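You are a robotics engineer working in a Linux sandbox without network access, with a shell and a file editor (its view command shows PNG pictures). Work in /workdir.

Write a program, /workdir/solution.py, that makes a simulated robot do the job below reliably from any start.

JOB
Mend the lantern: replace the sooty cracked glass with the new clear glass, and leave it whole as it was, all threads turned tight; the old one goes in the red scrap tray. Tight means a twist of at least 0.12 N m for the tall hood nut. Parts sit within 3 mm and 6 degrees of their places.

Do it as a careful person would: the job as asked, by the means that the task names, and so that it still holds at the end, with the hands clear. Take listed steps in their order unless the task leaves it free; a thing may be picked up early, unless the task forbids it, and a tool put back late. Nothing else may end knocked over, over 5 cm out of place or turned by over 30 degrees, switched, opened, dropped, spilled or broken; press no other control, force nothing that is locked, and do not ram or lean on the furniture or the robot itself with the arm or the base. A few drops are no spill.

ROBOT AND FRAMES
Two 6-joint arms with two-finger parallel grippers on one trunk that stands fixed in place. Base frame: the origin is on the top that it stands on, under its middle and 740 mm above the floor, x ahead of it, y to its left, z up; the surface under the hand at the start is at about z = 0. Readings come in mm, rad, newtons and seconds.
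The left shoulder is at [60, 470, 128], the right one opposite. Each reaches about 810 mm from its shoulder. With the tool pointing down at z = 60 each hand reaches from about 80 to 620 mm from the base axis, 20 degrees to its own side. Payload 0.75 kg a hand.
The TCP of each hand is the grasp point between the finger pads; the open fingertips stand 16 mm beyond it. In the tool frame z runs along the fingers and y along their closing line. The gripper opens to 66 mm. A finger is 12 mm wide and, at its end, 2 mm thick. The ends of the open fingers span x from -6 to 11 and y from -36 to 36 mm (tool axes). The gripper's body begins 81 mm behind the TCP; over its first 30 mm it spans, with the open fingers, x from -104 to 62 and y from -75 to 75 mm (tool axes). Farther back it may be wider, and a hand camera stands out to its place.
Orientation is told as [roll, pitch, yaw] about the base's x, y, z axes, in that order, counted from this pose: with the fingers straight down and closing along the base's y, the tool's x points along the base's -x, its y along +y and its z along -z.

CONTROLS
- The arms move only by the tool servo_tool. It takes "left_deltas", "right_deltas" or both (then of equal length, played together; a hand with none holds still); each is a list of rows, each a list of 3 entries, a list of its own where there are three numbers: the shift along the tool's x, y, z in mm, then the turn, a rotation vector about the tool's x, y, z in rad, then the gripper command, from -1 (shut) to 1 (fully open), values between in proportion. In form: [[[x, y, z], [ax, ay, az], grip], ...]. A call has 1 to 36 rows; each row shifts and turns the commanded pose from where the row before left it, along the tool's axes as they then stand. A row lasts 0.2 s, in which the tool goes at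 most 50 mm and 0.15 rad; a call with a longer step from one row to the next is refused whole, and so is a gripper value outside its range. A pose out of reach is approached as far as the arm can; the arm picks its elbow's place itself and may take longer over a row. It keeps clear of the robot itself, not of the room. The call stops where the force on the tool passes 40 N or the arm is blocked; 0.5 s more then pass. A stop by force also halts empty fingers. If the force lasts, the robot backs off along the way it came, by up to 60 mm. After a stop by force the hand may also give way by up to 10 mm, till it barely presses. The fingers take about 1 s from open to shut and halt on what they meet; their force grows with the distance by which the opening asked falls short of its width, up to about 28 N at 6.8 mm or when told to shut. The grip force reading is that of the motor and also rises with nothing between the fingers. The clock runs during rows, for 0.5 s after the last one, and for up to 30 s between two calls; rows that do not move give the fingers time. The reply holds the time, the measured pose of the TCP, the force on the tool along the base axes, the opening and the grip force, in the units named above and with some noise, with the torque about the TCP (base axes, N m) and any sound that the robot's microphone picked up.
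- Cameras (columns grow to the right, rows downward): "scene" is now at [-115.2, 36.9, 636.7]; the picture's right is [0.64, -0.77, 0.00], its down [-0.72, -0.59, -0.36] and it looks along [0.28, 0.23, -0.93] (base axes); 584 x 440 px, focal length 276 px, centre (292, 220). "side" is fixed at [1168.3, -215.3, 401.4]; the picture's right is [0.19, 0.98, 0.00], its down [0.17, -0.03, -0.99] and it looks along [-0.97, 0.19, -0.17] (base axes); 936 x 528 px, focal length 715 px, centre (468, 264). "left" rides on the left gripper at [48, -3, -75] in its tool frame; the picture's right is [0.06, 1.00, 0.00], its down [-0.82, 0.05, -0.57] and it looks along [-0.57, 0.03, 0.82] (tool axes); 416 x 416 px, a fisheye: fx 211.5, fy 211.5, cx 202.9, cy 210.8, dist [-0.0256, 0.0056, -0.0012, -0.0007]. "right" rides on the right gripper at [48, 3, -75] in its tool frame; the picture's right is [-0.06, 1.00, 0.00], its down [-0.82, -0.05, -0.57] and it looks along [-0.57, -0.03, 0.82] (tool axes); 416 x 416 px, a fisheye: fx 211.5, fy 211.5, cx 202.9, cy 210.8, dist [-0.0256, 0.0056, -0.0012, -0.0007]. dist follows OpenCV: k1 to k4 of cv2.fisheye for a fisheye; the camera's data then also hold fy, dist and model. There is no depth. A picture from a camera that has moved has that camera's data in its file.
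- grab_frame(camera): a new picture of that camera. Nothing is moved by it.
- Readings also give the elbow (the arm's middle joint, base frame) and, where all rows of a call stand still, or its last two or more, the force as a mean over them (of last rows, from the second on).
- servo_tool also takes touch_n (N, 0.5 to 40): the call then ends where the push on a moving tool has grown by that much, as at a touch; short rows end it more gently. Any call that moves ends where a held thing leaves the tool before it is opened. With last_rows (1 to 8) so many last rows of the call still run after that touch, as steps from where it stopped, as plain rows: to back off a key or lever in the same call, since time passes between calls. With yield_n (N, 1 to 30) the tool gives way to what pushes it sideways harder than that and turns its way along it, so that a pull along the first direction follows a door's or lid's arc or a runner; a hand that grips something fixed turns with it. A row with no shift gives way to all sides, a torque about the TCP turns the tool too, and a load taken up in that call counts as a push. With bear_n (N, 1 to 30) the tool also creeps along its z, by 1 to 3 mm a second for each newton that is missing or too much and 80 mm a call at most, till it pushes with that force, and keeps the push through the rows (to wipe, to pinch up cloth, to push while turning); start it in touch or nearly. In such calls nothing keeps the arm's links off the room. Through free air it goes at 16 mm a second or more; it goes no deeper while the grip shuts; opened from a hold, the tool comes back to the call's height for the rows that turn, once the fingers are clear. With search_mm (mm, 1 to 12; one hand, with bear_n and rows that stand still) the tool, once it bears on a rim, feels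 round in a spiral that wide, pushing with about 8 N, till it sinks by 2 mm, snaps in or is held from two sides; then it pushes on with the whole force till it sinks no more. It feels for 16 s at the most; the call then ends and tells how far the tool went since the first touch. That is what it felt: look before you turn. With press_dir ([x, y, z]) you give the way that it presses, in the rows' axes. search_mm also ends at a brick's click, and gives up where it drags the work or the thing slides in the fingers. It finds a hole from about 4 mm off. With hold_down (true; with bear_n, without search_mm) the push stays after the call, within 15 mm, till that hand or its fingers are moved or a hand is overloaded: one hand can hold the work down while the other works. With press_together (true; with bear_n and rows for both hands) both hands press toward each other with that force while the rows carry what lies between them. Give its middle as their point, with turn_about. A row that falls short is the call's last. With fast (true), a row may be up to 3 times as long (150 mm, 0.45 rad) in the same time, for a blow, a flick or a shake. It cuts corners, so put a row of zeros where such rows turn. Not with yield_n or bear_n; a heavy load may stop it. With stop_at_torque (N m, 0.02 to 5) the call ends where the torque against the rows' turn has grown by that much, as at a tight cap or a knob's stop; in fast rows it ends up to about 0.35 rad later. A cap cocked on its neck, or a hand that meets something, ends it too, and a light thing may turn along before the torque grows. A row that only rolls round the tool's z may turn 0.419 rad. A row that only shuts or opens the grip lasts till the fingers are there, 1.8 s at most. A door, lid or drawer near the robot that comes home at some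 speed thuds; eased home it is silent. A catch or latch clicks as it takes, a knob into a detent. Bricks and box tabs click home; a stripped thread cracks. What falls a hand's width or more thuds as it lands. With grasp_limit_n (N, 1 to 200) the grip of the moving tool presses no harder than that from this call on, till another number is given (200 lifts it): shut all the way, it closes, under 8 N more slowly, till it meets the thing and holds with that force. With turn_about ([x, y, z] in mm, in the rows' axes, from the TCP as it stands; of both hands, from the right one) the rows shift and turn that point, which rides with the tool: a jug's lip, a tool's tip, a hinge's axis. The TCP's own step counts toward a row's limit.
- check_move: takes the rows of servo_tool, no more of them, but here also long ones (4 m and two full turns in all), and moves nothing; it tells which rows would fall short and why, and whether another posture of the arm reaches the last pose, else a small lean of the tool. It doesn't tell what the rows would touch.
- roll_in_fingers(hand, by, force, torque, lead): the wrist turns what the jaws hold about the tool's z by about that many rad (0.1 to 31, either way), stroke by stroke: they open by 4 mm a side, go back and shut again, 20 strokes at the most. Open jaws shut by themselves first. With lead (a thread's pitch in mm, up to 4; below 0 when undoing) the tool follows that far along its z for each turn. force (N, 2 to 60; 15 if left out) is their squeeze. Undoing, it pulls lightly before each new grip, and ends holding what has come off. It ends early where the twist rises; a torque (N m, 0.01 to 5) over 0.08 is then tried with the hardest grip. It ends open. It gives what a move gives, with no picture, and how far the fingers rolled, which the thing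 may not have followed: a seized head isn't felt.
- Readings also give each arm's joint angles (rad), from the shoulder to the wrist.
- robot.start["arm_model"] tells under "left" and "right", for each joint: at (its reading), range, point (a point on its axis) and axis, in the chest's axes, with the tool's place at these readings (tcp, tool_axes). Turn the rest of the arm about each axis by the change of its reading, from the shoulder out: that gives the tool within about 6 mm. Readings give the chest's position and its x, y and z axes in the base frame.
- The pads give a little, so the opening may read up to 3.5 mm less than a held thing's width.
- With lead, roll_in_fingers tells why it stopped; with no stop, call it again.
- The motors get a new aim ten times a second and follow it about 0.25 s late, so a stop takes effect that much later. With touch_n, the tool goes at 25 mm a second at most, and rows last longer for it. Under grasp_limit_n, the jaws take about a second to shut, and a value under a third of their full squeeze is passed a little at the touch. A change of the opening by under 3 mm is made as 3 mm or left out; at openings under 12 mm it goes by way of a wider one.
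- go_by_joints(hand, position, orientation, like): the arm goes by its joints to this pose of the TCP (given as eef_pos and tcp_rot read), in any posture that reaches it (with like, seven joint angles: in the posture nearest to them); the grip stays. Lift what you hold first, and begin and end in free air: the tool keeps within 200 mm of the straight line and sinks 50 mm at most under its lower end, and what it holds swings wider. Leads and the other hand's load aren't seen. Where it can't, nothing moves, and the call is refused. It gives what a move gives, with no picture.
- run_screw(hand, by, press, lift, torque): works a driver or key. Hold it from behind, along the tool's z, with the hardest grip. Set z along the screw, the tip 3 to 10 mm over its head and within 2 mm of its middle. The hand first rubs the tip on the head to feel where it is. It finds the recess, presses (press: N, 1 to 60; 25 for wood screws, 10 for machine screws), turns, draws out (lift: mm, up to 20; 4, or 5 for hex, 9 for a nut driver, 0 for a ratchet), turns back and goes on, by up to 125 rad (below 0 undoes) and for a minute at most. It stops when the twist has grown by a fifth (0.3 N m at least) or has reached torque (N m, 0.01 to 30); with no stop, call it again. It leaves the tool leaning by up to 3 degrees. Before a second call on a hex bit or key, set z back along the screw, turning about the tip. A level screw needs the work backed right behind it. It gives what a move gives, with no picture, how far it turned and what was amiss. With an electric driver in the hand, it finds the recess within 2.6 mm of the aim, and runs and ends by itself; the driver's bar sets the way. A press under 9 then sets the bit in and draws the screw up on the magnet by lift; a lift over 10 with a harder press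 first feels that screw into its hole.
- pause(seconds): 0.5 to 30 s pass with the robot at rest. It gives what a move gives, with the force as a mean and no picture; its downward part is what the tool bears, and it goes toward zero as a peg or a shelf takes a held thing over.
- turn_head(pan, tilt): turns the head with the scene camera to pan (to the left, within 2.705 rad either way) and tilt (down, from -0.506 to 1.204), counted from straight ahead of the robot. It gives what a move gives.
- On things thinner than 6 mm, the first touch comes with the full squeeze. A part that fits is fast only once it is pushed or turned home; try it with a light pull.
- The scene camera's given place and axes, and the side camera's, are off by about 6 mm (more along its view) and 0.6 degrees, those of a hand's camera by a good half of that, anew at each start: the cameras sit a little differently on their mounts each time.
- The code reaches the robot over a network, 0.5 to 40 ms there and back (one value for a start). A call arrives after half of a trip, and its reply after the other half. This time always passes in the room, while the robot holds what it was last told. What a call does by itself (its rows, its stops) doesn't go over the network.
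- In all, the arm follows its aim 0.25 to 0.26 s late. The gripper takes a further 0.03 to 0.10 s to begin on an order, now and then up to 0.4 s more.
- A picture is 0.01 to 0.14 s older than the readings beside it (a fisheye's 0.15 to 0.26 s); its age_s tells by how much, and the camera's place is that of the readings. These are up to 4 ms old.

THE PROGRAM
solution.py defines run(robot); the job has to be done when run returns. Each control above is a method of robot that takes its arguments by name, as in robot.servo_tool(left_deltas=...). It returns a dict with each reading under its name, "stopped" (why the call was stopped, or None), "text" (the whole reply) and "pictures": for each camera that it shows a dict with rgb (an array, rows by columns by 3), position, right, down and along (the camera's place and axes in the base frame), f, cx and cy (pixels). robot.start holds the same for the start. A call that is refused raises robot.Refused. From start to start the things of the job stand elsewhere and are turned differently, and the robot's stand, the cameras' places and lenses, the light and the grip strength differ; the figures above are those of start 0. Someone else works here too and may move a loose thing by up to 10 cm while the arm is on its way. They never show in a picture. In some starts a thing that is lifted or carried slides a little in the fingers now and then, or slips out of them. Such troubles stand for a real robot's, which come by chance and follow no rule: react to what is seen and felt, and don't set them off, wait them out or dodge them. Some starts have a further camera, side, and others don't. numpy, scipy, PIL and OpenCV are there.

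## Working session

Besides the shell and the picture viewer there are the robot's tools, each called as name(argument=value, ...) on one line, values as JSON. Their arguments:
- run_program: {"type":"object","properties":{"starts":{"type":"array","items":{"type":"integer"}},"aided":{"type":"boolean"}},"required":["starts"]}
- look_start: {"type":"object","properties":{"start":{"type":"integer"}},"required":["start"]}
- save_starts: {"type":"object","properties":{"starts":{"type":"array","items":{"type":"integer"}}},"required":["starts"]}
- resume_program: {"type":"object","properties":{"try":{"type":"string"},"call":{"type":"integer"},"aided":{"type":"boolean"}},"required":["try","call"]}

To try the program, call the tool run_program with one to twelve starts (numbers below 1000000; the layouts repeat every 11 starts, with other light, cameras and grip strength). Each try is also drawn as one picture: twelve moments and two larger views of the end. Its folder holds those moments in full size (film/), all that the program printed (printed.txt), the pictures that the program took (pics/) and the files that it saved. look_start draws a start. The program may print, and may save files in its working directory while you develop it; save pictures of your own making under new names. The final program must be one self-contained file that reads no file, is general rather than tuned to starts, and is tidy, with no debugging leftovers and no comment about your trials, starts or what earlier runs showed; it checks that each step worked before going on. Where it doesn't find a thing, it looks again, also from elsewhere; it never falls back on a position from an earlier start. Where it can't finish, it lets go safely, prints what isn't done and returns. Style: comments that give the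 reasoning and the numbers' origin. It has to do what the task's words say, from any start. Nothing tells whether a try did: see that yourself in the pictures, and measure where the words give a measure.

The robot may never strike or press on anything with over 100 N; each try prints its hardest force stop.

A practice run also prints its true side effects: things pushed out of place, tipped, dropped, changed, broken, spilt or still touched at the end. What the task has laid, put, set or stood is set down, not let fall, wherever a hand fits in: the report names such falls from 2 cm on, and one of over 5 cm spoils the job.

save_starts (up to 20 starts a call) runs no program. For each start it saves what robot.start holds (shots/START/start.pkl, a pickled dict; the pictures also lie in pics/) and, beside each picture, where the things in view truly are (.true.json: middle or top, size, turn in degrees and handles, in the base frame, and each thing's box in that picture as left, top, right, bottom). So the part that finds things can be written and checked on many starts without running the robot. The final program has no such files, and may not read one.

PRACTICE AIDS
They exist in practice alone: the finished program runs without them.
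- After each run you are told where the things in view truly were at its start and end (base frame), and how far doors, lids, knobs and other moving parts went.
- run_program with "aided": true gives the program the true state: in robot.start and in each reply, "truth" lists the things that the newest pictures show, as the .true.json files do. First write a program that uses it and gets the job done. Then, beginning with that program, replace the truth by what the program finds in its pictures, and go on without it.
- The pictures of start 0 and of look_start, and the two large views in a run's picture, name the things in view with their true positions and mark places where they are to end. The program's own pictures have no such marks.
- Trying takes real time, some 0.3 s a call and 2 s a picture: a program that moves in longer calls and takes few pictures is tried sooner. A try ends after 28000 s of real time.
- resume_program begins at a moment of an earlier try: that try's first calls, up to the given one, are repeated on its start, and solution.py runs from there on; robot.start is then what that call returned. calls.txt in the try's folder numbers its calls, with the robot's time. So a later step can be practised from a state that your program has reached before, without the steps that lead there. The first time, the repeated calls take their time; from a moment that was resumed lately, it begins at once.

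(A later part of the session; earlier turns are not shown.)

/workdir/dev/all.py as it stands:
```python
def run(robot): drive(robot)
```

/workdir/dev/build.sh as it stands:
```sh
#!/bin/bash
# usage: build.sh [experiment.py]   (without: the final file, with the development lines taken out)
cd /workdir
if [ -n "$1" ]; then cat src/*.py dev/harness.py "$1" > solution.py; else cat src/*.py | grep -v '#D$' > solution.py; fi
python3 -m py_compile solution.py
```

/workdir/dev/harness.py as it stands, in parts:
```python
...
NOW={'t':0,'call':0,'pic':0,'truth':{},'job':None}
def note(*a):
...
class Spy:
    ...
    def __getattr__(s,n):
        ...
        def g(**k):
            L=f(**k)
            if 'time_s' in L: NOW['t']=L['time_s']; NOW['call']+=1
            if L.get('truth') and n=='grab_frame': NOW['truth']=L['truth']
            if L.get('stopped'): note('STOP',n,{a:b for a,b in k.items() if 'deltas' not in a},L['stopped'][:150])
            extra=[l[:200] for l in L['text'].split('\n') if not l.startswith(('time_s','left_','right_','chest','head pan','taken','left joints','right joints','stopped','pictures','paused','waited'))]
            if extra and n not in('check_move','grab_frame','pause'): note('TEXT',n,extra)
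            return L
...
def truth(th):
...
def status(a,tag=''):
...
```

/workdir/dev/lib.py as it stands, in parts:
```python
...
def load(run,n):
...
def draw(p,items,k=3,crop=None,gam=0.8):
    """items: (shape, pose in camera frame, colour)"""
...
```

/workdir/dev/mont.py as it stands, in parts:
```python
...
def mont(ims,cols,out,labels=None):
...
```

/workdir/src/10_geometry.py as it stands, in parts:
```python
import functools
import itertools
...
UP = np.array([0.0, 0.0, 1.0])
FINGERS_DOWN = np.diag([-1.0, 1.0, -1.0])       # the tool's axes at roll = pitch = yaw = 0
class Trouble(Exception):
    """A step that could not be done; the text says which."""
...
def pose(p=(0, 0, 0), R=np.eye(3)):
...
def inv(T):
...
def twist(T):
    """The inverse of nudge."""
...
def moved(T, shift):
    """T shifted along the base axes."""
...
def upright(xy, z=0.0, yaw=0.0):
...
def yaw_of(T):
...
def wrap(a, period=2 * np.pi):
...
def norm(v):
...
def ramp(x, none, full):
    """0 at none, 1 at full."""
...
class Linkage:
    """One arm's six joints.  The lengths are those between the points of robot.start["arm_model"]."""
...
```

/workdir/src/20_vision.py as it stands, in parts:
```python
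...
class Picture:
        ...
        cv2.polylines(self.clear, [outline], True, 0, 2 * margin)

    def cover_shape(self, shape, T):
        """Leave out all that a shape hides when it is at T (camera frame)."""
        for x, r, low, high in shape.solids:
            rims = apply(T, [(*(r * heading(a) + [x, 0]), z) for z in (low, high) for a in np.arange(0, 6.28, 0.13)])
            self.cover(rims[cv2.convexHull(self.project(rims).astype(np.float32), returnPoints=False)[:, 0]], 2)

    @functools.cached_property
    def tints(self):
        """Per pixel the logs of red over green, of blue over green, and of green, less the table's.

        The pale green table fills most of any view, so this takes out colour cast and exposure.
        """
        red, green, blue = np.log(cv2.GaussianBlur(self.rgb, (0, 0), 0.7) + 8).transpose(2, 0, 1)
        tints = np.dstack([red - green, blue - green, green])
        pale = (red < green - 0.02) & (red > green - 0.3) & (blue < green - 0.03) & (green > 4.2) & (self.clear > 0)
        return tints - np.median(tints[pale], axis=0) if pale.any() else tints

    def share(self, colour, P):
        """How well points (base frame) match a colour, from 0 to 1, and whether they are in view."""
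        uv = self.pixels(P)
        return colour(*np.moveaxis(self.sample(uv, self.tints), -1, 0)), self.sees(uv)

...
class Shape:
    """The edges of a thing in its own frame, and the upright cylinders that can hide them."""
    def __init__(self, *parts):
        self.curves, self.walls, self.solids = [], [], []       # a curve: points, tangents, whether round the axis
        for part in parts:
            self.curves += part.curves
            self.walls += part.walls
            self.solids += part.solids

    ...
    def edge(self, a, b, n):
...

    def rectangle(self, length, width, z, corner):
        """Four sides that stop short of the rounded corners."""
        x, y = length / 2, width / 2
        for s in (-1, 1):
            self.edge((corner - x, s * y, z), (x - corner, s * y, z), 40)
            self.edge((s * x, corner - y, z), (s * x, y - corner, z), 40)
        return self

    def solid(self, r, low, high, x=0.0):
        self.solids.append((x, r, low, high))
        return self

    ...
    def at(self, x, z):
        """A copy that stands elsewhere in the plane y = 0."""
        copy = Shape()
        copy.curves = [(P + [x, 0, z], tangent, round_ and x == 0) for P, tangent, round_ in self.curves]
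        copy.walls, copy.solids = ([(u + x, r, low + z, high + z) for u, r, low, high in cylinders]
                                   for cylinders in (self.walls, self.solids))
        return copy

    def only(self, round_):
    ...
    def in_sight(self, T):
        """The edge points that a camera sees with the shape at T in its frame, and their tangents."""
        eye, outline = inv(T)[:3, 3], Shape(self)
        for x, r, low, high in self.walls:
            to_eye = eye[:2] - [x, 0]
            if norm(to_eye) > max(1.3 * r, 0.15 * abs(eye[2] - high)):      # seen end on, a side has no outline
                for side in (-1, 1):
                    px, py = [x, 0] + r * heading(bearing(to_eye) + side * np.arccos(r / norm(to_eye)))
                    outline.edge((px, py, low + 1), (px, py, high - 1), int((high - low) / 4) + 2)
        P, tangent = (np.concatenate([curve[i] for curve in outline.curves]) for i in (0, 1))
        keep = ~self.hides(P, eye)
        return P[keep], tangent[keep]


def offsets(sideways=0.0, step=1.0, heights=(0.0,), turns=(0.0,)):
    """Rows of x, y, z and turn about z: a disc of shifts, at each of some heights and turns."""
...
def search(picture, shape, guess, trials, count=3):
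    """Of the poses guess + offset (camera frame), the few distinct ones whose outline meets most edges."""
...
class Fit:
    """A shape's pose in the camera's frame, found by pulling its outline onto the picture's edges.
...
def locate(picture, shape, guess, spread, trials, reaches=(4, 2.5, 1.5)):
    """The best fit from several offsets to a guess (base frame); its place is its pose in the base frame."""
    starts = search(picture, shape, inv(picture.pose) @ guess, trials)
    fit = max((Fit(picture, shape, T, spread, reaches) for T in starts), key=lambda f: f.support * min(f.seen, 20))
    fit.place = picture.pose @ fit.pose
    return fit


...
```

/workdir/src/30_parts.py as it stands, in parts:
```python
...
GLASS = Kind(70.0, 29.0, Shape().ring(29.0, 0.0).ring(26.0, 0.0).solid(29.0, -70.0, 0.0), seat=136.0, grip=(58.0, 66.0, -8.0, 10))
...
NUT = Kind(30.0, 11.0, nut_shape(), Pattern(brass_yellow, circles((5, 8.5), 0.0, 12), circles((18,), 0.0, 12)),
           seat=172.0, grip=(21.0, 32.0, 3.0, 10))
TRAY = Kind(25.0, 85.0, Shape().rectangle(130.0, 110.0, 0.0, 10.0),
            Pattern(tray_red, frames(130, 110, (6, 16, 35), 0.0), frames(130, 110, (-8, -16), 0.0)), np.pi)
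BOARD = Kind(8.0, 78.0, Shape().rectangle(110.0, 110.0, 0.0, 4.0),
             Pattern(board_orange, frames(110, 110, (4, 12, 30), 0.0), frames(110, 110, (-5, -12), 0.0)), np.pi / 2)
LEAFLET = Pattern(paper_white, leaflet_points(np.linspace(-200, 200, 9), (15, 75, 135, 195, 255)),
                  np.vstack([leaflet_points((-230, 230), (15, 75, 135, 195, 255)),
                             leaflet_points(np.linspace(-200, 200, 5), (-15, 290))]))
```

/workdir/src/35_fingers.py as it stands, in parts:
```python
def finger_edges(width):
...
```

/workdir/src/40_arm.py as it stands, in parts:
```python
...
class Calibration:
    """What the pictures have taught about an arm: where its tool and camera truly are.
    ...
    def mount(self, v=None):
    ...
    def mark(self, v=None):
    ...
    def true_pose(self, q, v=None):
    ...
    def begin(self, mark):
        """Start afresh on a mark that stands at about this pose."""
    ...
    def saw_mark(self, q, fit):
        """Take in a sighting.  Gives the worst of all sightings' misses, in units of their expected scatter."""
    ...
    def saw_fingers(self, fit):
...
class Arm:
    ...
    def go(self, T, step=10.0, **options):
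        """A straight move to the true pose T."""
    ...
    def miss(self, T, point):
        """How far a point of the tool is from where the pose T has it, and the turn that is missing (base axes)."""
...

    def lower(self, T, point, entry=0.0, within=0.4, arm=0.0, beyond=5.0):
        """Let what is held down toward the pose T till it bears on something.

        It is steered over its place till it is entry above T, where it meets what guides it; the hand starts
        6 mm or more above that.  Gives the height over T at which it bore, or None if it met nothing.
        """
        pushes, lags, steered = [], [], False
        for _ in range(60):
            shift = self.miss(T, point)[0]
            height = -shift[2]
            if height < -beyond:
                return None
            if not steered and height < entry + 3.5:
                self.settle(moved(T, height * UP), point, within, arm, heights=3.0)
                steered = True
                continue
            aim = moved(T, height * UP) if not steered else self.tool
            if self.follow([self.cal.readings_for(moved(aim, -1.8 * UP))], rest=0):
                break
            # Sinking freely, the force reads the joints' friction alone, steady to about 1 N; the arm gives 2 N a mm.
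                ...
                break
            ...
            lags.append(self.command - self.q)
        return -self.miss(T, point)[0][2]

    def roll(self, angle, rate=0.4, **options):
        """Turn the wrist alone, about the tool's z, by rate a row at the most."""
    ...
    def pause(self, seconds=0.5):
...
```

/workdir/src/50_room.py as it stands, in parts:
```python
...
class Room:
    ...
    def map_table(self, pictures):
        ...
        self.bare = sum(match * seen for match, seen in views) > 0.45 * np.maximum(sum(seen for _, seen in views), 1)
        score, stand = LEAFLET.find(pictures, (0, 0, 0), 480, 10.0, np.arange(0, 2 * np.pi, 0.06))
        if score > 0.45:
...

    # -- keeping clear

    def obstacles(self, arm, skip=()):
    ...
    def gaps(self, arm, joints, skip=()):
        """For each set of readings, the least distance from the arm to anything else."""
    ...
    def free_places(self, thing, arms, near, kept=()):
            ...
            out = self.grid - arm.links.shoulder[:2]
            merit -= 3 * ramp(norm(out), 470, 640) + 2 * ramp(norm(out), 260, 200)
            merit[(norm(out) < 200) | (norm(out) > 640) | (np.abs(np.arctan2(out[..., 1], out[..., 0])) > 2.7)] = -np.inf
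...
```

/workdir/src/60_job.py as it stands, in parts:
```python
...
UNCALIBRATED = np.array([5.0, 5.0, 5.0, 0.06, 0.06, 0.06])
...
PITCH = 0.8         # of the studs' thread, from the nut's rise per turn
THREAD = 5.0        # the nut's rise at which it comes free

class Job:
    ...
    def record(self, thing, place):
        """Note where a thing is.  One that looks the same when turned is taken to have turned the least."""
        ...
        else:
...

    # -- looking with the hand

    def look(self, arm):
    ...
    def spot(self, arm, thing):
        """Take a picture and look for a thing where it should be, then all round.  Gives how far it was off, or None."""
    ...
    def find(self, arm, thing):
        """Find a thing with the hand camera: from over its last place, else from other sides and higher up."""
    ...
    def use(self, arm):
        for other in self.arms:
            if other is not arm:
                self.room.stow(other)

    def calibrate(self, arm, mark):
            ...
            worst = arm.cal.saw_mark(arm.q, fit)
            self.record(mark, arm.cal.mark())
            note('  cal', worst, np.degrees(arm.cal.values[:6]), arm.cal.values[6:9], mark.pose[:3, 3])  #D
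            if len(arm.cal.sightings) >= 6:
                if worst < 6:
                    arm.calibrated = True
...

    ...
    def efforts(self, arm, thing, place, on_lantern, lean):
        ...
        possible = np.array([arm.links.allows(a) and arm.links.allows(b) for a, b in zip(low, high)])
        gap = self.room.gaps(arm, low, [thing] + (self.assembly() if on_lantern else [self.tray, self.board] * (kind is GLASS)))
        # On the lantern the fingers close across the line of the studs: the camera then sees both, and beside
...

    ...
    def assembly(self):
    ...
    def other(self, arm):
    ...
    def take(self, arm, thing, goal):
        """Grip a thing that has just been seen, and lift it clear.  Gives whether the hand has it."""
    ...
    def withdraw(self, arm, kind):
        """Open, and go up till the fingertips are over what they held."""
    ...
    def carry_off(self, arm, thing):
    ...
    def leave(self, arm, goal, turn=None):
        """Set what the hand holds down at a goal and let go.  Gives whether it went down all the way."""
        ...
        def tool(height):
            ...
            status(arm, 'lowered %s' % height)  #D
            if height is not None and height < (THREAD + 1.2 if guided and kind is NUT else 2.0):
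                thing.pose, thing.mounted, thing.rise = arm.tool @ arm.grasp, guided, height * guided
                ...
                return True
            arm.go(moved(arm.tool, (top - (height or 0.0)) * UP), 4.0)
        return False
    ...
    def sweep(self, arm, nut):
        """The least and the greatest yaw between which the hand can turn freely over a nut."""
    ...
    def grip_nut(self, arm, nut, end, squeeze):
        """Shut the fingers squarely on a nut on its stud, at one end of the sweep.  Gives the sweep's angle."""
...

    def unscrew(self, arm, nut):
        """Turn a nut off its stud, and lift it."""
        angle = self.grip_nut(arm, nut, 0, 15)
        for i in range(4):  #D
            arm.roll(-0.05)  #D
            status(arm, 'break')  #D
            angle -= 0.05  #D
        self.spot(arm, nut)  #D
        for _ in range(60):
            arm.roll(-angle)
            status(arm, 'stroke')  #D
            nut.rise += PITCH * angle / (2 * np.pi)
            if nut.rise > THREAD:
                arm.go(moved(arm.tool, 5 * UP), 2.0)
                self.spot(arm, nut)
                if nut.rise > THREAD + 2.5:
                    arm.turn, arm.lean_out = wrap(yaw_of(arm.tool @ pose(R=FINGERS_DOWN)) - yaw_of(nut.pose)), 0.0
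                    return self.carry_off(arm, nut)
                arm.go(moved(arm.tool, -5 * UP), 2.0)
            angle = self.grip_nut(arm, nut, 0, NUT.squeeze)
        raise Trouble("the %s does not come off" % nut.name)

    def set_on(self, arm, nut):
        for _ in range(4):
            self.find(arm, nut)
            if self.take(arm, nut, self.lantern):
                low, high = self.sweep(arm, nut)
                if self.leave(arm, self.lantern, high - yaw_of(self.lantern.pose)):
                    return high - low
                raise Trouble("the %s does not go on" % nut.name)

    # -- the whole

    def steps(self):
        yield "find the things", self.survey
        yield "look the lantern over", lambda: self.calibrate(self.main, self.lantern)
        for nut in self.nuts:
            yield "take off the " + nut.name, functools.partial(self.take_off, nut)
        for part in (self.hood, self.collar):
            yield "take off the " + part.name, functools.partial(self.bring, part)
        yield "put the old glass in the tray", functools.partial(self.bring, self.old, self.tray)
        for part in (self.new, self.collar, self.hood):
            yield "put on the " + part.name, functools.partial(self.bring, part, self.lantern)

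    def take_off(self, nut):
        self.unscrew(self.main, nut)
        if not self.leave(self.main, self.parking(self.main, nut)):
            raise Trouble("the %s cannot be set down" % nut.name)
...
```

```bash
cd /workdir && wc -l src/*; grep -h "stroke" runs/013_start3/log.txt | sed 's/.*F \[/[/' | cut -c1-40 | tr '\n' ' '; echo; grep "own.*nut" runs/013_start3/log.txt | cut -c1-90 | head -14; grep "break\|lowered\|left " runs/013_start1/log.txt | cut -c1-170; grep -A70 "STEP 6" runs/013_start1/log.txt | cut -c1-150 | head -24
```

```text
  159 src/10_geometry.py
  283 src/20_vision.py
  110 src/30_parts.py
   12 src/35_fingers.py
  281 src/40_arm.py
  177 src/50_room.py
  520 src/60_job.py
 1542 total
[ 0.8 -4.4  2.2] tw -0.020 w 19.70 15.90 [ 0.6 -2.   0.6] tw 0.011 w 19.80 9.60 [-1.2  6.9 -0.2] tw -0.031 w 20.00 9.10 [-0.3  3.4  0.6] tw -0.046 w 20.00 9.10 [-2.1  3.5  1.2] tw -0.048 w 20.00 8.50 [ 0.9 -4.1 -0.3] tw 0.007 w 20.00 9.20 [0.3 2.3 0.3] tw -0.020 w 20.00 8.90 [ 1.5 -4.2 -1.2] tw -0.013 w 19.80 9.80 [-0.1 -5.9  1.8] tw -0.016 w 21.30 12.80 [ 1.4 -2.   1.8] tw 0.006 w 21.30 8.20 [-1.1 -0.7  0.5] tw 0.003 w 20.00 8.60 [ 0.1 -1.   1.5] tw -0.013 w 20.00 9.10 [-0.2 -3.7 -0.3] tw -0.030 w 20.30 8.60 [-0.5 -4.1  0.9] tw -0.032 w 20.30 8.80 [ 0.4 -5.9  3.2] tw 0.010 w 21.00 8.90 [ 0.5  2.7 -0.9] tw -0.004 w 21.30 8.50 
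[27 56s p10]   own first nut 0.96 92 [-0.1 -0.  -0.2  0.  -0.  -0. ]
[30 64s p11]   own first nut 0.91 80 [ 0.2  0.   0.3  0.  -0.   0. ]
[36 70s p12]   own first nut 0.89 83 [ 0.2  0.   0.6  0.  -0.1  0. ]
[44 78s p13]   own first nut 0.96 50 [ 0.  -0.   0.6  0.2 -0.2 -0. ]
[48 87s p14]   own first nut 0.88 82 [ 0.1  0.   1.3  0.1 -0.  -0. ]
[54 98s p15]   own first nut 0.87 82 [ 0.   0.   2.   0.1 -0.  -0. ]
[61 110s p16]   own first nut 0.86 83 [ 0.1  0.   2.9  0.  -0.1 -0. ]
[70 123s p17]   own first nut 0.89 82 [ 0.1  0.   3.6  0.1 -0.   0. ]
[79 136s p18]   own first nut 0.91 82 [ 0.  -0.   4.2  0.  -0.2  0. ]
[87 149s p19]   own first nut 0.88 81 [ 0.   0.   5.  -0.  -0.1  0. ]
[94 158s p20]   own first nut 0.98 51 [ 0.2 -0.2  6.2  0.   0.   0. ]
[98 166s p21]   own first nut 0.89 82 [-0.2 -0.   5.8 -0.1 -0.3 -0. ]
[104 174s p22]   own first nut 0.88 50 [ 0.8 -0.8  8.8  0.1 -0.2 -0. ]
[124 203s p26]   own second nut 0.89 70 [ 0.   0.1  0.3  0.   0.  -0. ]
[52 90s p12] break p [206.4 -33.6 173.3] tilt [ 0.2 -0. ] roll -2.66 F [  2.4 -10.9  -0.1] tw -0.112 w 20.20 13.50
[53 91s p12] break p [206.5 -33.6 173.4] tilt [0.2 0. ] roll -2.61 F [ 1.7 -8.5 -0.2] tw -0.107 w 20.20 14.00
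[54 92s p12] break p [206.5 -33.6 173.4] tilt [ 0.2 -0. ] roll -2.56 F [ 2.4 -9.3  0.2] tw -0.067 w 20.20 13.60
[55 92s p12] break p [206.5 -33.6 173.4] tilt [ 0.1 -0. ] roll -2.50 F [ 2.2 -9.9 -0.2] tw -0.038 w 20.20 13.20
[127 209s p24] lowered -0.34027125943917724 p [339.6  90.6  34.4] tilt [ 0.6 -0.3] roll -0.10 F [ 2.3 -3.   5.4] tw 0.056 w 20.00 9.00
[130 212s p25] left first nut [340.1  90.1  29.8] T(341,95,30 y-38 t0) T(124,30,172 y150 t0)
[142 232s p28] break p [121.5  26.2 174.1] tilt [ 0.3 -0.1] roll -2.65 F [  1.2 -10.2   2.5] tw -0.063 w 20.00 12.60
[143 233s p28] break p [121.5  26.1 174.1] tilt [ 0.3 -0.1] roll -2.61 F [  1.8 -10.2   3.2] tw -0.124 w 20.00 12.80
[144 234s p28] break p [121.4  26.1 174.1] tilt [ 0.2 -0.2] roll -2.55 F [ 0.6 -9.5  3.1] tw -0.058 w 19.80 14.30
[145 235s p28] break p [121.4  26.1 174.2] tilt [ 0.2 -0.2] roll -2.51 F [ 1.9 -2.3  0. ] tw -0.082 w 19.80 13.50
[245 396s p43] lowered 0.6456753813147742 p [268.9 148.6  34.6] tilt [-0.9  0. ] roll -0.33 F [-0.3  2.   4.7] tw -0.035 w 20.00 8.10
[248 400s p44] left second nut [268.9 148.2  31.1] T(341,95,30 y-38 t0) T(270,152,30 y124 t0)
[248 400s p44] bring hood left [370. 240.]
[271 435s p48] lowered 1.467870854170112 p [370.1 239.6  25. ] tilt [ 0.1 -0.1] roll 0.08 F [ 0.5 -1.1  5.9] tw -0.048 w 49.70 13.30
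[274 439s p49] left hood [371.3 239.3  30.9] 0.00 T(372,244,29 y150 t0)
[274 439s p49] bring collar left [330. 430.]
[297 473s p53] lowered 1.845097644647101 p [329.5 429.4  22. ] tilt [-0.2  0.9] roll -0.09 F [-2.8  0.8  5. ] tw 0.071 w 37.50 10.30
[300 476s p54] left collar [330.  429.5  21.3] 0.00 T(330,433,19 y165 t0)
[300 476s p54] STEP 6 put the old glass in the tray real 961 cpu 16
[300 476s p54] bring old glass right tray
[307 487s p57] fingers 3 [ 0.7 -2.   3. ]
[309 495s p58] sight tray 0.77 160 [-12.1  -7.2 -11.8   1.3   0.8   3. ]
[309 495s p58]   cal 1.32 [ 0.4  0.3 -2.1 -1.4  1.9 -0.4] [ 0.7 -2.   3. ] [  31.7 -264.4   25. ]
[311 501s p59] sight tray 0.96 160 [ 2.6  0.8  1.3 -1.9 -2.2 -0.9]
[311 501s p59]   cal 3.65 [ 0.6  0.5 -2.  -0.9  2.1  7.1] [ 0.6 -2.   3. ] [  28.8 -264.5   25. ]
[313 506s p60] sight tray 0.91 160 [-0.4  1.2  2.  -1.7 -2.3 -0.2]
[313 506s p60]   cal 7.26 [ 0.3  1.3 -1.8 -0.3  1.4  5.6] [ 0.6 -2.   3. ] [  25.4 -260.9   25. ]
[315 510s p61] sight tray 0.80 160 [-3.2  1.  -0.3 -1.1 -1.1 -0.1]
[315 510s p61]   cal 6.26 [-0.1  0.9 -1.6  0.3  1.5  4. ] [ 0.6 -2.   2.9] [  22.6 -263.3   25. ]
[317 517s p62] sight tray 0.83 156 [ 0.9 -3.7 -1.5  1.3  1.2 -0.3]
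[317 517s p62]   cal 7.94 [ 0.3  0.9 -1.9 -0.4  1.6  5.5] [ 0.6 -1.9  2.9] [  25.8 -262.8   25. ]
[319 522s p63] sight tray 0.90 160 [-0.3 -3.6  2.4  2.4  2.6  0.5]
[319 522s p63]   cal 11.21 [ 0.4  0.8 -1.9 -0.6  1.4  5.2] [ 0.6 -1.8  2.9] [  27.1 -262.8   25. ]
[321 527s p64] sight tray 0.93 160 [ 1.6 -0.2 -0.1  0.2 -0.5 -0.3]
[321 527s p64]   cal 1.32 [-0.5  0.1 -1.9  0.5  1.8  0.4] [ 0.7 -2.   3. ] [  25.3 -265.6   25. ]
[323 533s p65] sight tray 0.86 160 [-1.  -1.1 -2.   2.   0.5  0.1]
[323 533s p65]   cal 5.21 [-0.4 -0.2 -2.1  0.4  2.2 -0.1] [ 0.7 -2.   3. ] [  26.3 -268.6   25. ]
[325 538s p66] sight tray 0.88 160 [-1.8  3.5  0.8 -0.   0.5 -0.6]
[325 538s p66]   cal 7.17 [-0.1 -0.1 -2.2 -0.1  2.3  3.6] [ 0.7 -1.9  3. ] [  27.3 -269.1   25. ]
[327 542s p67] sight tray 0.97 160 [ 2.   1.9  0.4  0.2 -0.8  0.2]
[327 542s p67]   cal 5.43 [-0.1  0.5 -2.5 -0.1  2.3  4.6] [ 0.7 -1.9  2.9] [  27.4 -267.6   25. ]
[329 545s p68] sight tray 0.83 160 [ 1.4 -0.7  4.8 -0.1  1.   0.4]
```

```bash
cd /workdir/dev && cat > t12.py <<'EOF'
from lib import *
ims=[]
for n in (59,60,61,62,63,58):
    p=load('013_1',n);T=p.d['things']['tray'][0]
    f=locate(p,TRAY.shape,T,UNCALIBRATED,offsets(6,1.5),(7,5,3,2,1.5));print(n,f.support)
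    ims.append(draw(p,[(TRAY.shape.in_sight(f.pose)[0][::4],f.pose,(0,255,255))],2.4,200))
mont(ims,3,'m.png')
EOF
python3 t12.py
```

```text
59 0.95625
60 0.9125
61 0.8
62 0.8333333333333334
63 0.9
58 0.66875
```

View /workdir/dev/m.png

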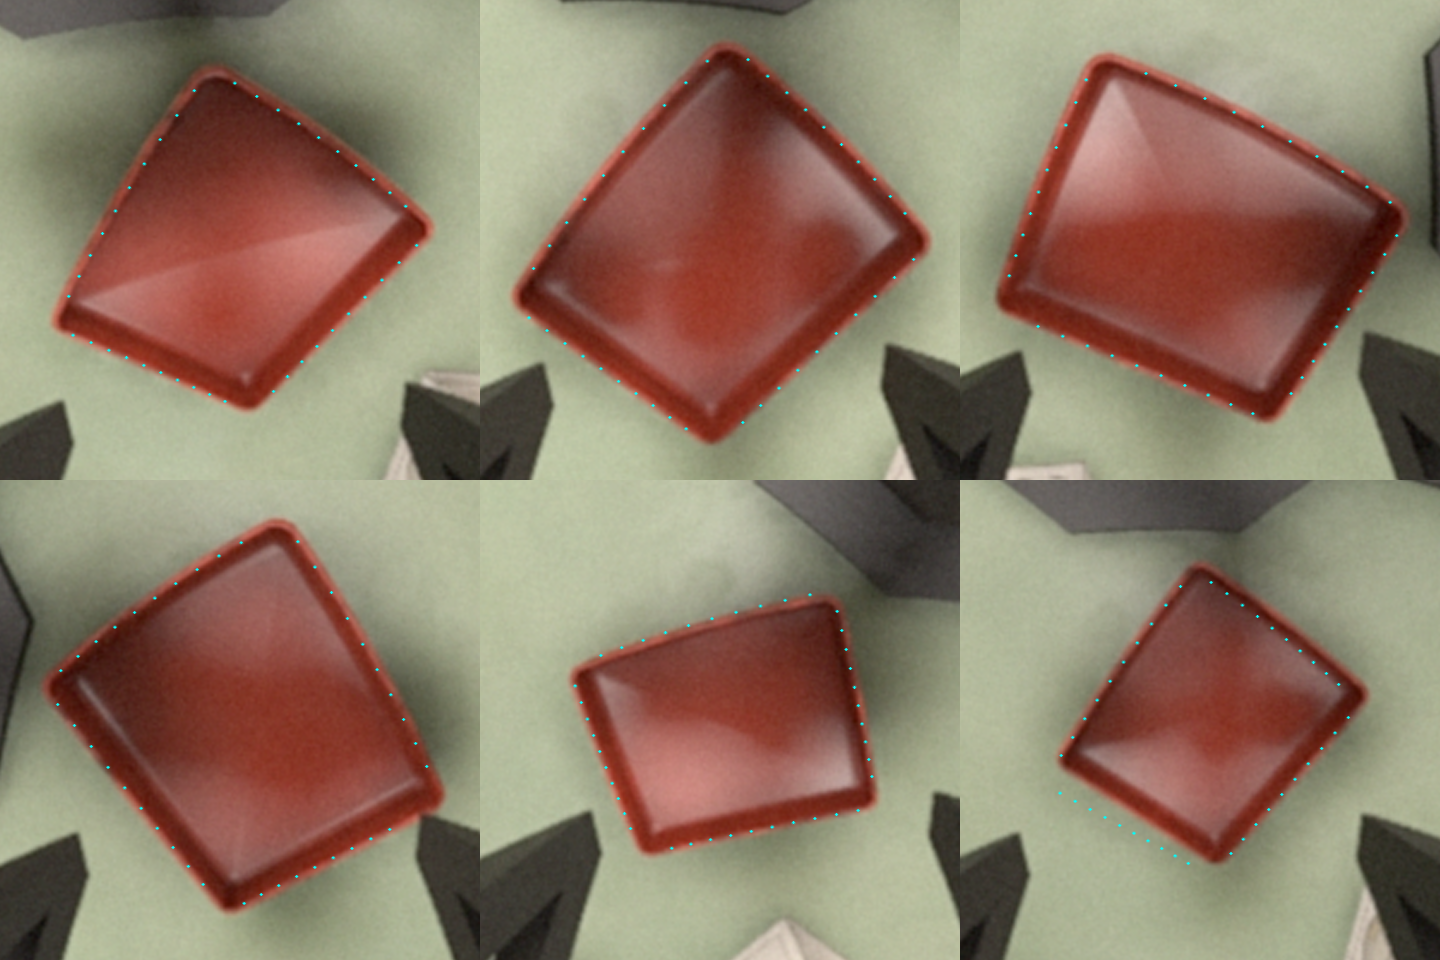

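```bash
cd /workdir && python3 - <<'EOF'
s=open('/workdir/src/20_vision.py').read()
a=s.index('    def rectangle(');b=s.index('    def solid(')
s=s[:a]+'''    def box(self, length, width, height, flare=0.0):
        """A plain box under the origin, narrower by flare at its foot.  Only its outline against the table counts."""
        self.boxes.append((np.array([length, width]) / 2, height, flare))
        return self

'''+s[b:]
s=s.replace('''        self.curves, self.walls, self.solids = [], [], []       # a curve: points, tangents, whether round the axis
''','''        self.curves = []            # each: points, tangents, and whether it is a ring round the axis
        self.walls, self.solids, self.boxes = [], [], []
''')
s=s.replace('''        P, tangent = (np.concatenate([curve[i] for curve in outline.curves])''','''        for (half, height, flare), axis, side in itertools.product(self.boxes, (0, 1), (-1, 1)):
            foot = (side * eye[axis] - half[axis]) * height > flare * eye[2]        # that wall's outside is in view
            ends = np.full((2, 3), -height * foot)
            ends[:, axis], ends[:, 1 - axis] = side * (half[axis] - flare * foot), (half[1 - axis] - 14) * np.array([-1, 1])
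            outline.edge(*ends, 40)
        P, tangent = (np.concatenate([curve[i] for curve in outline.curves])''')
s=s.replace('''    def share(self''','''    @functools.cached_property
    def hues(self):
        """The same picture without its light and shade, which leaves just the edges between colours."""
        picture = copy.copy(self)
        picture.rgb = self.rgb - self.rgb[..., 1:2]
        return picture

    def share(self''')
s=s.replace('''    starts = search(picture, shape''','''    picture = picture.hues if shape.boxes else picture
    starts = search(picture, shape''')
s=s.replace("        copy = Shape()\n        copy.curves","        other = Shape()\n        other.curves").replace("        copy.walls, copy.solids = ([(u + x, r, low + z, high + z) for u, r, low, high in cylinders]\n                                   for","        other.walls, other.solids = ([(u + x, r, low + z, high + z) for u, r, low, high in cylinders]\n                                     for").replace("        return copy\n","        return other\n")
open('/workdir/src/20_vision.py','w').write(s)
s=open('/workdir/src/10_geometry.py').read()
s=s.replace("import functools","import copy\nimport functools");open('/workdir/src/10_geometry.py','w').write(s)
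s=open('/workdir/src/30_parts.py').read()
s=s.replace("Shape().rectangle(130.0, 110.0, 0.0, 10.0)","Shape().box(130.0, 110.0, 25.0, 6.0)").replace("Shape().rectangle(110.0, 110.0, 0.0, 4.0)","Shape().box(110.0, 110.0, 8.0)")
open('/workdir/src/30_parts.py','w').write(s)
EOF
cd dev; cat > t12.py <<'EOF'
from lib import *
def fingers(cal,run,ns):
    for n in ns:
        p=load(run,n);f=max((Fit(p,finger_edges(p.d['width']),inv(cal.mount()@pose([0,0,z])),[4,4,4,.005,.005,.005],(9,6,4,2.5,1.5)) for z in(-8,0,8)),key=lambda f:f.support);cal.saw_fingers(f)
for flare,dl in ((0,0),(3,0),(6,0),(9,0),(12,0),(3,-1),(6,-1)):
    sh=Shape().box(130+dl,110+dl,25,flare);cal=Calibration(Linkage('right'),'right');fingers(cal,'013_1',(55,56,57));cal.begin(upright((29,-267),25,np.radians(56)));w=[]
    for n in range(58,76):
        p=load('013_1',n);p.pose=cal.true_pose(p.d['q'])@cal.mount()
        f=locate(p,sh,cal.mark(),UNCALIBRATED,offsets(20 if n==58 else 6,1.5,np.arange(-20,20,5.) if n==58 else (0,)),(7,5,3,2,1.5));w.append(cal.saw_mark(p.d['q'],f))
        if n==63: v6=cal.values.copy()
    print(flare,dl,np.array(w)[[2,5,10,17]],np.degrees(v6[:6]),np.degrees(cal.values[:6]),cal.values[6:9],cal.values[12:14]*57)
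ims=[]
for n in (59,64,67):
    p=load('013_1',n);p.pose=cal.true_pose(p.d['q'])@cal.mount()
    ims.append(draw(p,[(Shape().box(130,110,25,6).in_sight(inv(p.pose)@cal.mark())[0][::4],inv(p.pose)@cal.mark(),(0,255,255))],2.4,200))
for n in (34,35,36):
    p=load('009',n);f=locate(p,BOARD.shape,upright((-216,180),8,np.radians(135)),UNCALIBRATED,offsets(12,1.5),(7,5,3,2,1.5));print(n,f.support,f.seen,twist(inv(upright((-216,180),8,np.radians(135)))@f.place)*[1,1,1,57,57,57])
    ims.append(draw(p,[(BOARD.shape.in_sight(f.pose)[0][::4],f.pose,(0,0,255))],2.4,200))
mont(ims,3,'m.png')
EOF
python3 t12.py
```

```text
0 0 [1.33 6.56 8.2  8.18] [ 0.06  0.18 -0.84 -0.6  -0.25  5.1 ] [ 0.06  0.09 -0.79 -0.66 -0.17  4.65] [ 0.46 -1.96  2.95] [0.02 0.27]
3 0 [1.29 1.63 2.82 3.31] [ 0.03 -1.04  0.41 -0.59  0.09  4.38] [ 0.05 -1.01  0.32 -0.62  0.08  4.71] [ 0.47 -1.92  3.03] [ 0.57 -0.17]
6 0 [1.29 1.63 2.82 3.31] [ 0.03 -1.04  0.41 -0.59  0.09  4.38] [ 0.05 -1.01  0.32 -0.62  0.08  4.71] [ 0.47 -1.92  3.03] [ 0.57 -0.17]
9 0 [1.29 1.63 2.82 3.31] [ 0.03 -1.04  0.41 -0.59  0.09  4.38] [ 0.05 -1.01  0.32 -0.62  0.08  4.71] [ 0.47 -1.92  3.03] [ 0.57 -0.17]
12 0 [1.29 1.63 2.82 3.31] [ 0.03 -1.04  0.41 -0.59  0.09  4.38] [ 0.05 -1.01  0.32 -0.62  0.08  4.71] [ 0.47 -1.92  3.03] [ 0.57 -0.17]
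3 -1 [2.18 2.56 3.18 3.92] [ 0.1  -1.13  0.77 -0.79 -0.44  3.95] [ 0.14 -1.68  0.49 -0.87 -0.32  4.52] [ 0.4  -2.01  3.15] [1.89 0.47]
6 -1 [2.18 2.56 3.18 3.92] [ 0.1  -1.13  0.77 -0.79 -0.44  3.95] [ 0.14 -1.68  0.49 -0.87 -0.32  4.52] [ 0.4  -2.01  3.15] [1.89 0.47]
34 0.9625 160 [ 0.8  -0.26 -1.66 -1.66 -0.96 -0.88]
35 0.95625 160 [ 0.39 -1.51 -1.71 -0.45 -0.21 -0.95]
36 0.95 160 [ 0.29 -1.3  -1.82 -0.42  0.04 -0.91]
```

```bash
cd /workdir && python3 - <<'EOF'
def sub(path,*pairs):
    s=open(path).read()
    for a,b in pairs:
        assert s.count(a)==1,(s.count(a),a)
        s=s.replace(a,b)
    open(path,'w').write(s)
open('/workdir/dev/sub.py','w').write('''def sub(path,*pairs):
    path='/workdir/'+path
    s=open(path).read()
    for a,b in pairs:
        assert s.count(a)==1,(s.count(a),a)
        s=s.replace(a,b)
    open(path,'w').write(s)
def cut(path,start,end,new):
    path='/workdir/'+path
    s=open(path).read();a=s.index(start);b=s.index(end,a) if end else len(s)
    open(path,'w').write(s[:a]+new+s[b:])
''')
import sys;sys.path.insert(0,'/workdir/dev')
from sub import sub,cut
sub('src/50_room.py',("            if other is not arm:\n                elbow","            if other is not arm and other not in skip:\n                elbow"),
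("merit -= 3 * ramp(norm(out), 470, 640)","merit -= 6 / len(arms) * ramp(norm(out), 470, 640)"),
('''        score, stand = LEAFLET''','''        score, stand = LEAFLET'''),
('''    # -- keeping clear
''','''    def add_to_map(self, picture):
        """A hand camera sees the table behind what hides it from the head."""
        match, seen = picture.share(table_green, np.dstack([self.grid, np.zeros(self.bare.shape)]))
        self.bare |= seen & (match > 0.6) & (norm(self.grid - picture.pose[:2, 3]) < 300)

    # -- keeping clear
'''))
sub('src/60_job.py',("[thing] + (self.assembly() if on_lantern else [self.tray, self.board] * (kind is GLASS)))","skip)"),
("        gap = self.room.gaps(arm, low, skip)","        skip = [thing, self.other(arm)] + (self.assembly() if on_lantern else [self.tray, self.board] * (kind is GLASS))\n        gap = self.room.gaps(arm, low, skip)"),
("            self.record(mark, arm.cal.mark())\n","            self.record(mark, arm.cal.mark())\n            if known >= 2:\n                self.room.add_to_map(picture)\n"),
("if height is not None and height < (THREAD + 1.2 if guided and kind is NUT else 2.0):","if height < (5.0 if not guided else THREAD + 1.0 if kind is NUT else 2.0):"),
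("(top - (height or 0.0))","(top - height)"),
("THREAD = 5.0 ","THREAD = 5.4 "))
cut('src/60_job.py','    def unscrew(','    # -- the whole','''    def unscrew(self, arm, nut):
        """Turn a nut off its stud, and lift it."""
        angle = self.grip_nut(arm, nut, 0, 15)
        for i in range(4):  #D
            arm.roll(-0.03)  #D
            note('break %.3f' % arm.steady_twist(), 'wind %.4f' % (arm.command[5] - arm.q[5]))  #D
            angle -= 0.03  #D
        turned = 0.0
        for _ in range(60):
            arm.roll(-angle)
            turned += angle / (2 * np.pi)
            if turned * PITCH > THREAD and nut.rise > THREAD - 2:
                # A nut that is free rises from the hood as far as the hand does; else the lantern comes along.
                self.spot(arm, nut)
                rise, z = nut.rise, arm.tool[2, 3]
                arm.go(moved(arm.tool, 6 * UP), 2.0)
                self.spot(arm, nut)
                note('lift test', nut.rise - rise, arm.tool[2, 3] - z)  #D
                if nut.rise - rise > max(0.6 * (arm.tool[2, 3] - z), 1.5):
                    arm.turn, arm.lean_out = wrap(yaw_of(arm.tool @ pose(R=FINGERS_DOWN)) - yaw_of(nut.pose)), 0.0
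                    return self.carry_off(arm, nut)
                arm.go(moved(arm.tool, (z - arm.tool[2, 3]) * UP), 2.0)
            angle = self.grip_nut(arm, nut, 0, NUT.squeeze)
        raise Trouble("the %s does not come off" % nut.name)

    def set_on(self, arm, nut):
        for _ in range(4):
            self.find(arm, nut)
            if self.take(arm, nut, self.lantern):
                low, high = self.sweep(arm, nut)
                if self.leave(arm, self.lantern, high - yaw_of(self.lantern.pose)):
                    arm.load = None
                    self.spot(arm, nut)
                    arm.roll(high - low)
                    self.spot(arm, nut)
                    note('on', truth(nut))  #D
                    return
                raise Trouble("the %s does not go on" % nut.name)

    def run_down(self, arm, nut):
        for _ in range(14):
            angle = self.grip_nut(arm, nut, 1, 6)
            if nut.rise > 1.6:
                arm.roll(angle)
                status(arm, 'stroke')  #D
                continue
            while angle > 0.3:
                arm.roll(0.3)
                angle -= 0.3
                tw = arm.steady_twist(3)
                note('slow %.3f' % tw, 'wind %.4f' % (arm.command[5] - arm.q[5]))  #D
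                if tw > 0.06:
                    break
            else:
                continue
            break
        for squeeze in (6, 10, 20):  #D
            self.grip_nut(arm, nut, 1, squeeze)  #D
            for i in range(8):  #D
                arm.roll(0.04 if squeeze > 10 else 0.1)  #D
                tw = arm.steady_twist()  #D
                note('tight', squeeze, '%.3f' % tw, 'wind %.4f' % (arm.command[5] - arm.q[5]), arm.force, arm.reply[arm.side + '_gripper_force'])  #D
                if tw > 0.22:  #D
                    break  #D
            self.spot(arm, nut)  #D
            note(truth(nut), truth(self.lantern))  #D
        self.withdraw(arm, NUT)

''')
sub('src/60_job.py',('''self.bring, part, self.lantern)
''','''self.bring, part, self.lantern)
        for nut in self.nuts:
            yield "put on the " + nut.name, functools.partial(self.set_on, self.main, nut)
            yield "tighten the " + nut.name, functools.partial(self.run_down, self.main, nut)
'''))
sub('src/40_arm.py',("            if height < -beyond:\n                return None\n","            if height < -beyond:\n                break\n"),
("Gives the height over T at which it bore, or None if it met nothing.","Gives the height over T at which it ended."),("beyond=5.0","beyond=7.0"),
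("        return -self.miss(T, point)[0][2]\n","        note('  pushes', np.array(pushes + [self.force[2]]), np.array(trace))  #D\n        return -self.miss(T, point)[0][2]\n"),
("        pushes, lags, steered = [], [], False\n","        pushes, lags, steered = [], [], False\n        trace = []  #D\n"),
("            height = -shift[2]\n","            height = -shift[2]\n            trace.append(height)  #D\n"),
("                steered = True\n","                steered = True\n                note('  steered', self.miss(T, point)[0], np.degrees(self.miss(T, point)[1]))  #D\n"),
('''    # -- looking
''','''    def steady_twist(self, n=6):
        """The twist on the wrist as a mean: single readings scatter by 0.025 N m."""
        readings = [self.twisting]
        while len(readings) < n:
            self.pause()
            readings.append(self.twisting)
        return np.mean(readings)

    # -- looking
'''))
sub('dev/harness.py',("            if 'time_s' in L: NOW['t']=L['time_s']; NOW['call']+=1\n","            NOW['call']+=1\n            if 'time_s' in L: NOW['t']=L['time_s']\n            if n=='pause' and not NOW.get('p'): NOW['p']=1;note(L['text'])\n"))
EOF
dev/build.sh dev/all.py
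```

```text
(no output)
```

run_program(starts=[3,1,0,4,6,10], aided=true)

```text
start 3: the program ran to its end; ended at 1189 s after 993 calls; force stops 0; side effects: none; picture: runs/014_start3/film.png
truly, at the start (base frame, mm): lantern tank middle [68.0, 150.0, 75.0], turned 117.0 degrees; new clear glass middle [-241.0, 177.0, 43.0], turned 59.0 degrees; green hood middle [66.0, 149.0, 154.0], turned 117.0 degrees; tall hood nut middle [90.0, 103.0, 157.0], turned 117.0 degrees; tall hood nut middle [42.0, 195.0, 157.0], turned 117.0 degrees; sooty cracked glass middle [66.0, 149.0, 101.0], turned 117.0 degrees; scrap top [239.0, -240.0, 4.0], turned 116.0 degrees; red scrap tray middle [239.0, -240.0, 13.0], turned 116.0 degrees
truly, at the end (base frame, mm): lantern tank middle [75.0, 148.0, 75.0], turned 116.0 degrees; new clear glass middle [74.0, 147.0, 101.0], turned 129.0 degrees; green hood middle [75.0, 147.0, 154.0], turned 116.0 degrees; tall hood nut middle [97.0, 101.0, 159.0], turned -60.0 degrees; tall hood nut middle [28.0, 176.0, 152.0], turned -53.0 degrees; sooty cracked glass middle [239.0, -241.0, 39.0], turned 86.0 degrees; scrap top [239.0, -240.0, 4.0], turned 116.0 degrees; spare glass board middle [-220.0, 176.0, 4.0], turned 135.0 degrees; red scrap tray middle [239.0, -240.0, 13.0], turned 116.0 degrees; lantern leaflet middle [-187.0, -132.0, 133.0], turned 142.0 degrees
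failed tighten the second nut Trouble('the second nut cannot be gripped')

start 1: the program ran to its end; ended at 342 s after 243 calls; force stops 0; side effects: none; picture: runs/014_start1/film.png
truly, at the start (base frame, mm): lantern tank middle [166.0, 2.0, 75.0], turned 146.0 degrees; new clear glass middle [67.0, 299.0, 43.0], turned -156.0 degrees; green hood middle [165.0, 1.0, 154.0], turned 146.0 degrees; tall hood nut middle [208.0, -28.0, 157.0], turned 146.0 degrees; tall hood nut middle [122.0, 30.0, 157.0], turned 146.0 degrees; sooty cracked glass middle [165.0, 1.0, 101.0], turned 146.0 degrees; scrap top [29.0, -267.0, 4.0], turned 56.0 degrees; spare glass board middle [120.0, 285.0, 4.0], turned 107.0 degrees; red scrap tray middle [29.0, -267.0, 13.0], turned 56.0 degrees
truly, at the end (base frame, mm): lantern tank middle [172.0, 1.0, 75.0], turned 143.0 degrees; new clear glass middle [67.0, 299.0, 43.0], turned -156.0 degrees; green hood middle [171.0, 0.0, 154.0], turned 143.0 degrees; tall hood nut middle [213.0, -31.0, 162.0], turned 57.0 degrees; tall hood nut middle [130.0, 31.0, 157.0], turned 143.0 degrees; sooty cracked glass middle [171.0, 0.0, 101.0], turned 143.0 degrees; scrap top [29.0, -267.0, 4.0], turned 56.0 degrees; red scrap tray middle [29.0, -267.0, 13.0], turned 56.0 degrees; spare glass board middle [120.0, 285.0, 4.0], turned 107.0 degrees; lantern leaflet middle [-170.0, 17.0, 133.0], turned 89.0 degrees
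failed take off the first nut Trouble('the first nut cannot be gripped')

start 0: the program ran to its end; ended at 188 s after 145 calls; force stops 0; side effects: sl nut is still touched; picture: runs/014_start0/film.png
truly, at the start (base frame, mm): lantern tank middle [-1.0, 193.0, 75.0], turned -151.0 degrees; new clear glass middle [-242.0, 236.0, 43.0], turned 133.0 degrees; green hood middle [-1.0, 192.0, 154.0], turned -151.0 degrees; tall hood nut middle [45.0, 217.0, 157.0], turned -151.0 degrees; tall hood nut middle [-46.0, 167.0, 157.0], turned -151.0 degrees; sooty cracked glass middle [-1.0, 192.0, 101.0], turned -151.0 degrees; scrap top [121.0, -120.0, 4.0], turned 143.0 degrees
truly, at the end (base frame, mm): lantern tank middle [3.0, 192.0, 75.0], turned -150.0 degrees; new clear glass middle [-242.0, 236.0, 43.0], turned 133.0 degrees; green hood middle [4.0, 191.0, 154.0], turned -150.0 degrees; tall hood nut middle [49.0, 216.0, 173.0], turned 145.0 degrees; tall hood nut middle [-41.0, 165.0, 157.0], turned -150.0 degrees; sooty cracked glass middle [4.0, 191.0, 101.0], turned -150.0 degrees; scrap top [121.0, -120.0, 4.0], turned 143.0 degrees; spare glass board middle [-235.0, 274.0, 4.0], turned 113.0 degrees; red scrap tray middle [121.0, -120.0, 13.0], turned 143.0 degrees; lantern leaflet middle [-168.0, -169.0, 133.0], turned 133.0 degrees
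failed take off the first nut Trouble('the left arm has no clear way')

start 4: the program ran to its end; ended at 752 s after 558 calls; force stops 0; side effects: none; picture: runs/014_start4/film.png
truly, at the start (base frame, mm): lantern tank middle [176.0, -112.0, 75.0], turned 148.0 degrees; new clear glass middle [-102.0, 187.0, 43.0], turned 166.0 degrees; green hood middle [175.0, -113.0, 154.0], turned 148.0 degrees; tall hood nut middle [219.0, -140.0, 157.0], turned 148.0 degrees; tall hood nut middle [131.0, -86.0, 157.0], turned 148.0 degrees; sooty cracked glass middle [175.0, -113.0, 101.0], turned 148.0 degrees; scrap top [294.0, -244.0, 4.0], turned 130.0 degrees; red scrap tray middle [294.0, -244.0, 13.0], turned 130.0 degrees
truly, at the end (base frame, mm): lantern tank middle [168.0, -123.0, 75.0], turned 160.0 degrees; new clear glass middle [-102.0, 187.0, 43.0], turned 166.0 degrees; chimney collar middle [500.0, -336.0, 10.0], turned -166.0 degrees; green hood middle [336.0, -465.0, 15.0], turned -179.0 degrees; tall hood nut middle [346.0, -96.0, 15.0], turned -23.0 degrees; tall hood nut middle [427.0, -177.0, 15.0], turned 118.0 degrees; sooty cracked glass middle [293.0, -244.0, 39.0], turned 60.0 degrees; scrap top [294.0, -244.0, 4.0], turned 130.0 degrees; spare glass board middle [-88.0, 152.0, 4.0], turned 146.0 degrees; lantern leaflet middle [-139.0, -172.0, 133.0], turned 135.0 degrees; red scrap tray middle [294.0, -244.0, 13.0], turned 130.0 degrees
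failed put on the new glass Trouble('the left arm gets no steady view of the board')

start 6: the program ran to its end; ended at 669 s after 511 calls; force stops 0; side effects: none; picture: runs/014_start6/film.png
truly, at the start (base frame, mm): lantern tank middle [55.0, -135.0, 75.0], turned -87.0 degrees; new clear glass middle [58.0, -331.0, 43.0], turned 44.0 degrees; green hood middle [56.0, -135.0, 154.0], turned -87.0 degrees; tall hood nut middle [53.0, -83.0, 157.0], turned -87.0 degrees; tall hood nut middle [59.0, -187.0, 157.0], turned -87.0 degrees; sooty cracked glass middle [56.0, -135.0, 101.0], turned -87.0 degrees; scrap top [90.0, 280.0, 4.0], turned -65.0 degrees; red scrap tray middle [90.0, 280.0, 13.0], turned -65.0 degrees; spare glass board middle [57.0, -289.0, 4.0], turned -95.0 degrees
truly, at the end (base frame, mm): lantern tank middle [57.0, -131.0, 75.0], turned -77.0 degrees; new clear glass middle [58.0, -331.0, 43.0], turned 44.0 degrees; chimney collar middle [-213.0, -320.0, 10.0], turned -30.0 degrees; green hood middle [-156.0, -131.0, 15.0], turned -59.0 degrees; tall hood nut middle [325.0, -411.0, 15.0], turned -7.0 degrees; tall hood nut middle [-285.0, -191.0, 15.0], turned 157.0 degrees; sooty cracked glass middle [59.0, -131.0, 101.0], turned -77.0 degrees; scrap top [90.0, 280.0, 4.0], turned -65.0 degrees; red scrap tray middle [90.0, 280.0, 13.0], turned -65.0 degrees; red tape gun middle [-46.0, 220.0, -168.0], turned 0.0 degrees; lantern leaflet middle [319.0, -63.0, 133.0], turned -87.0 degrees; tape gun board middle [-45.0, 220.0, -201.0], turned -90.0 degrees; caramel jar middle [-145.0, 345.0, -161.0], turned -90.0 degrees; parcel goods board middle [-45.0, 430.0, -201.0], turned -90.0 degrees; spare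 glass board middle [57.0, -289.0, 4.0], turned -95.0 degrees; yellow alfajor box middle [-143.0, 430.0, -170.0], turned 0.0 degrees
failed put the old glass in the tray Trouble('the left arm gets no steady view of the tray')

start 10: the program ran to its end; ended at 836 s after 530 calls; force stops 0; side effects: sl collar is still touched; picture: runs/014_start10/film.png
truly, at the start (base frame, mm): lantern tank middle [157.0, -32.0, 75.0], turned 147.0 degrees; new clear glass middle [-98.0, 200.0, 39.0], turned 152.0 degrees; green hood middle [156.0, -33.0, 154.0], turned 147.0 degrees; tall hood nut middle [200.0, -62.0, 157.0], turned 147.0 degrees; tall hood nut middle [112.0, -5.0, 157.0], turned 147.0 degrees; sooty cracked glass middle [156.0, -33.0, 101.0], turned 147.0 degrees; scrap top [224.0, -230.0, 4.0], turned 145.0 degrees; red scrap tray middle [224.0, -230.0, 13.0], turned 145.0 degrees
truly, at the end (base frame, mm): lantern tank middle [153.0, -34.0, 75.0], turned 148.0 degrees; new clear glass middle [-98.0, 200.0, 39.0], turned 152.0 degrees; chimney collar middle [155.0, -38.0, 164.0], turned 154.0 degrees; green hood middle [454.0, -295.0, 15.0], turned 29.0 degrees; tall hood nut middle [343.0, -175.0, 15.0], turned -94.0 degrees; tall hood nut middle [395.0, -153.0, 15.0], turned -130.0 degrees; sooty cracked glass middle [152.0, -35.0, 101.0], turned 148.0 degrees; scrap top [224.0, -230.0, 4.0], turned 145.0 degrees; red scrap tray middle [224.0, -230.0, 13.0], turned 145.0 degrees; lantern leaflet middle [-228.0, -101.0, 133.0], turned 135.0 degrees; spare glass board middle [-186.0, 179.0, 4.0], turned 148.0 degrees
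failed put the old glass in the tray Trouble('the old glass does not get to its place')
```

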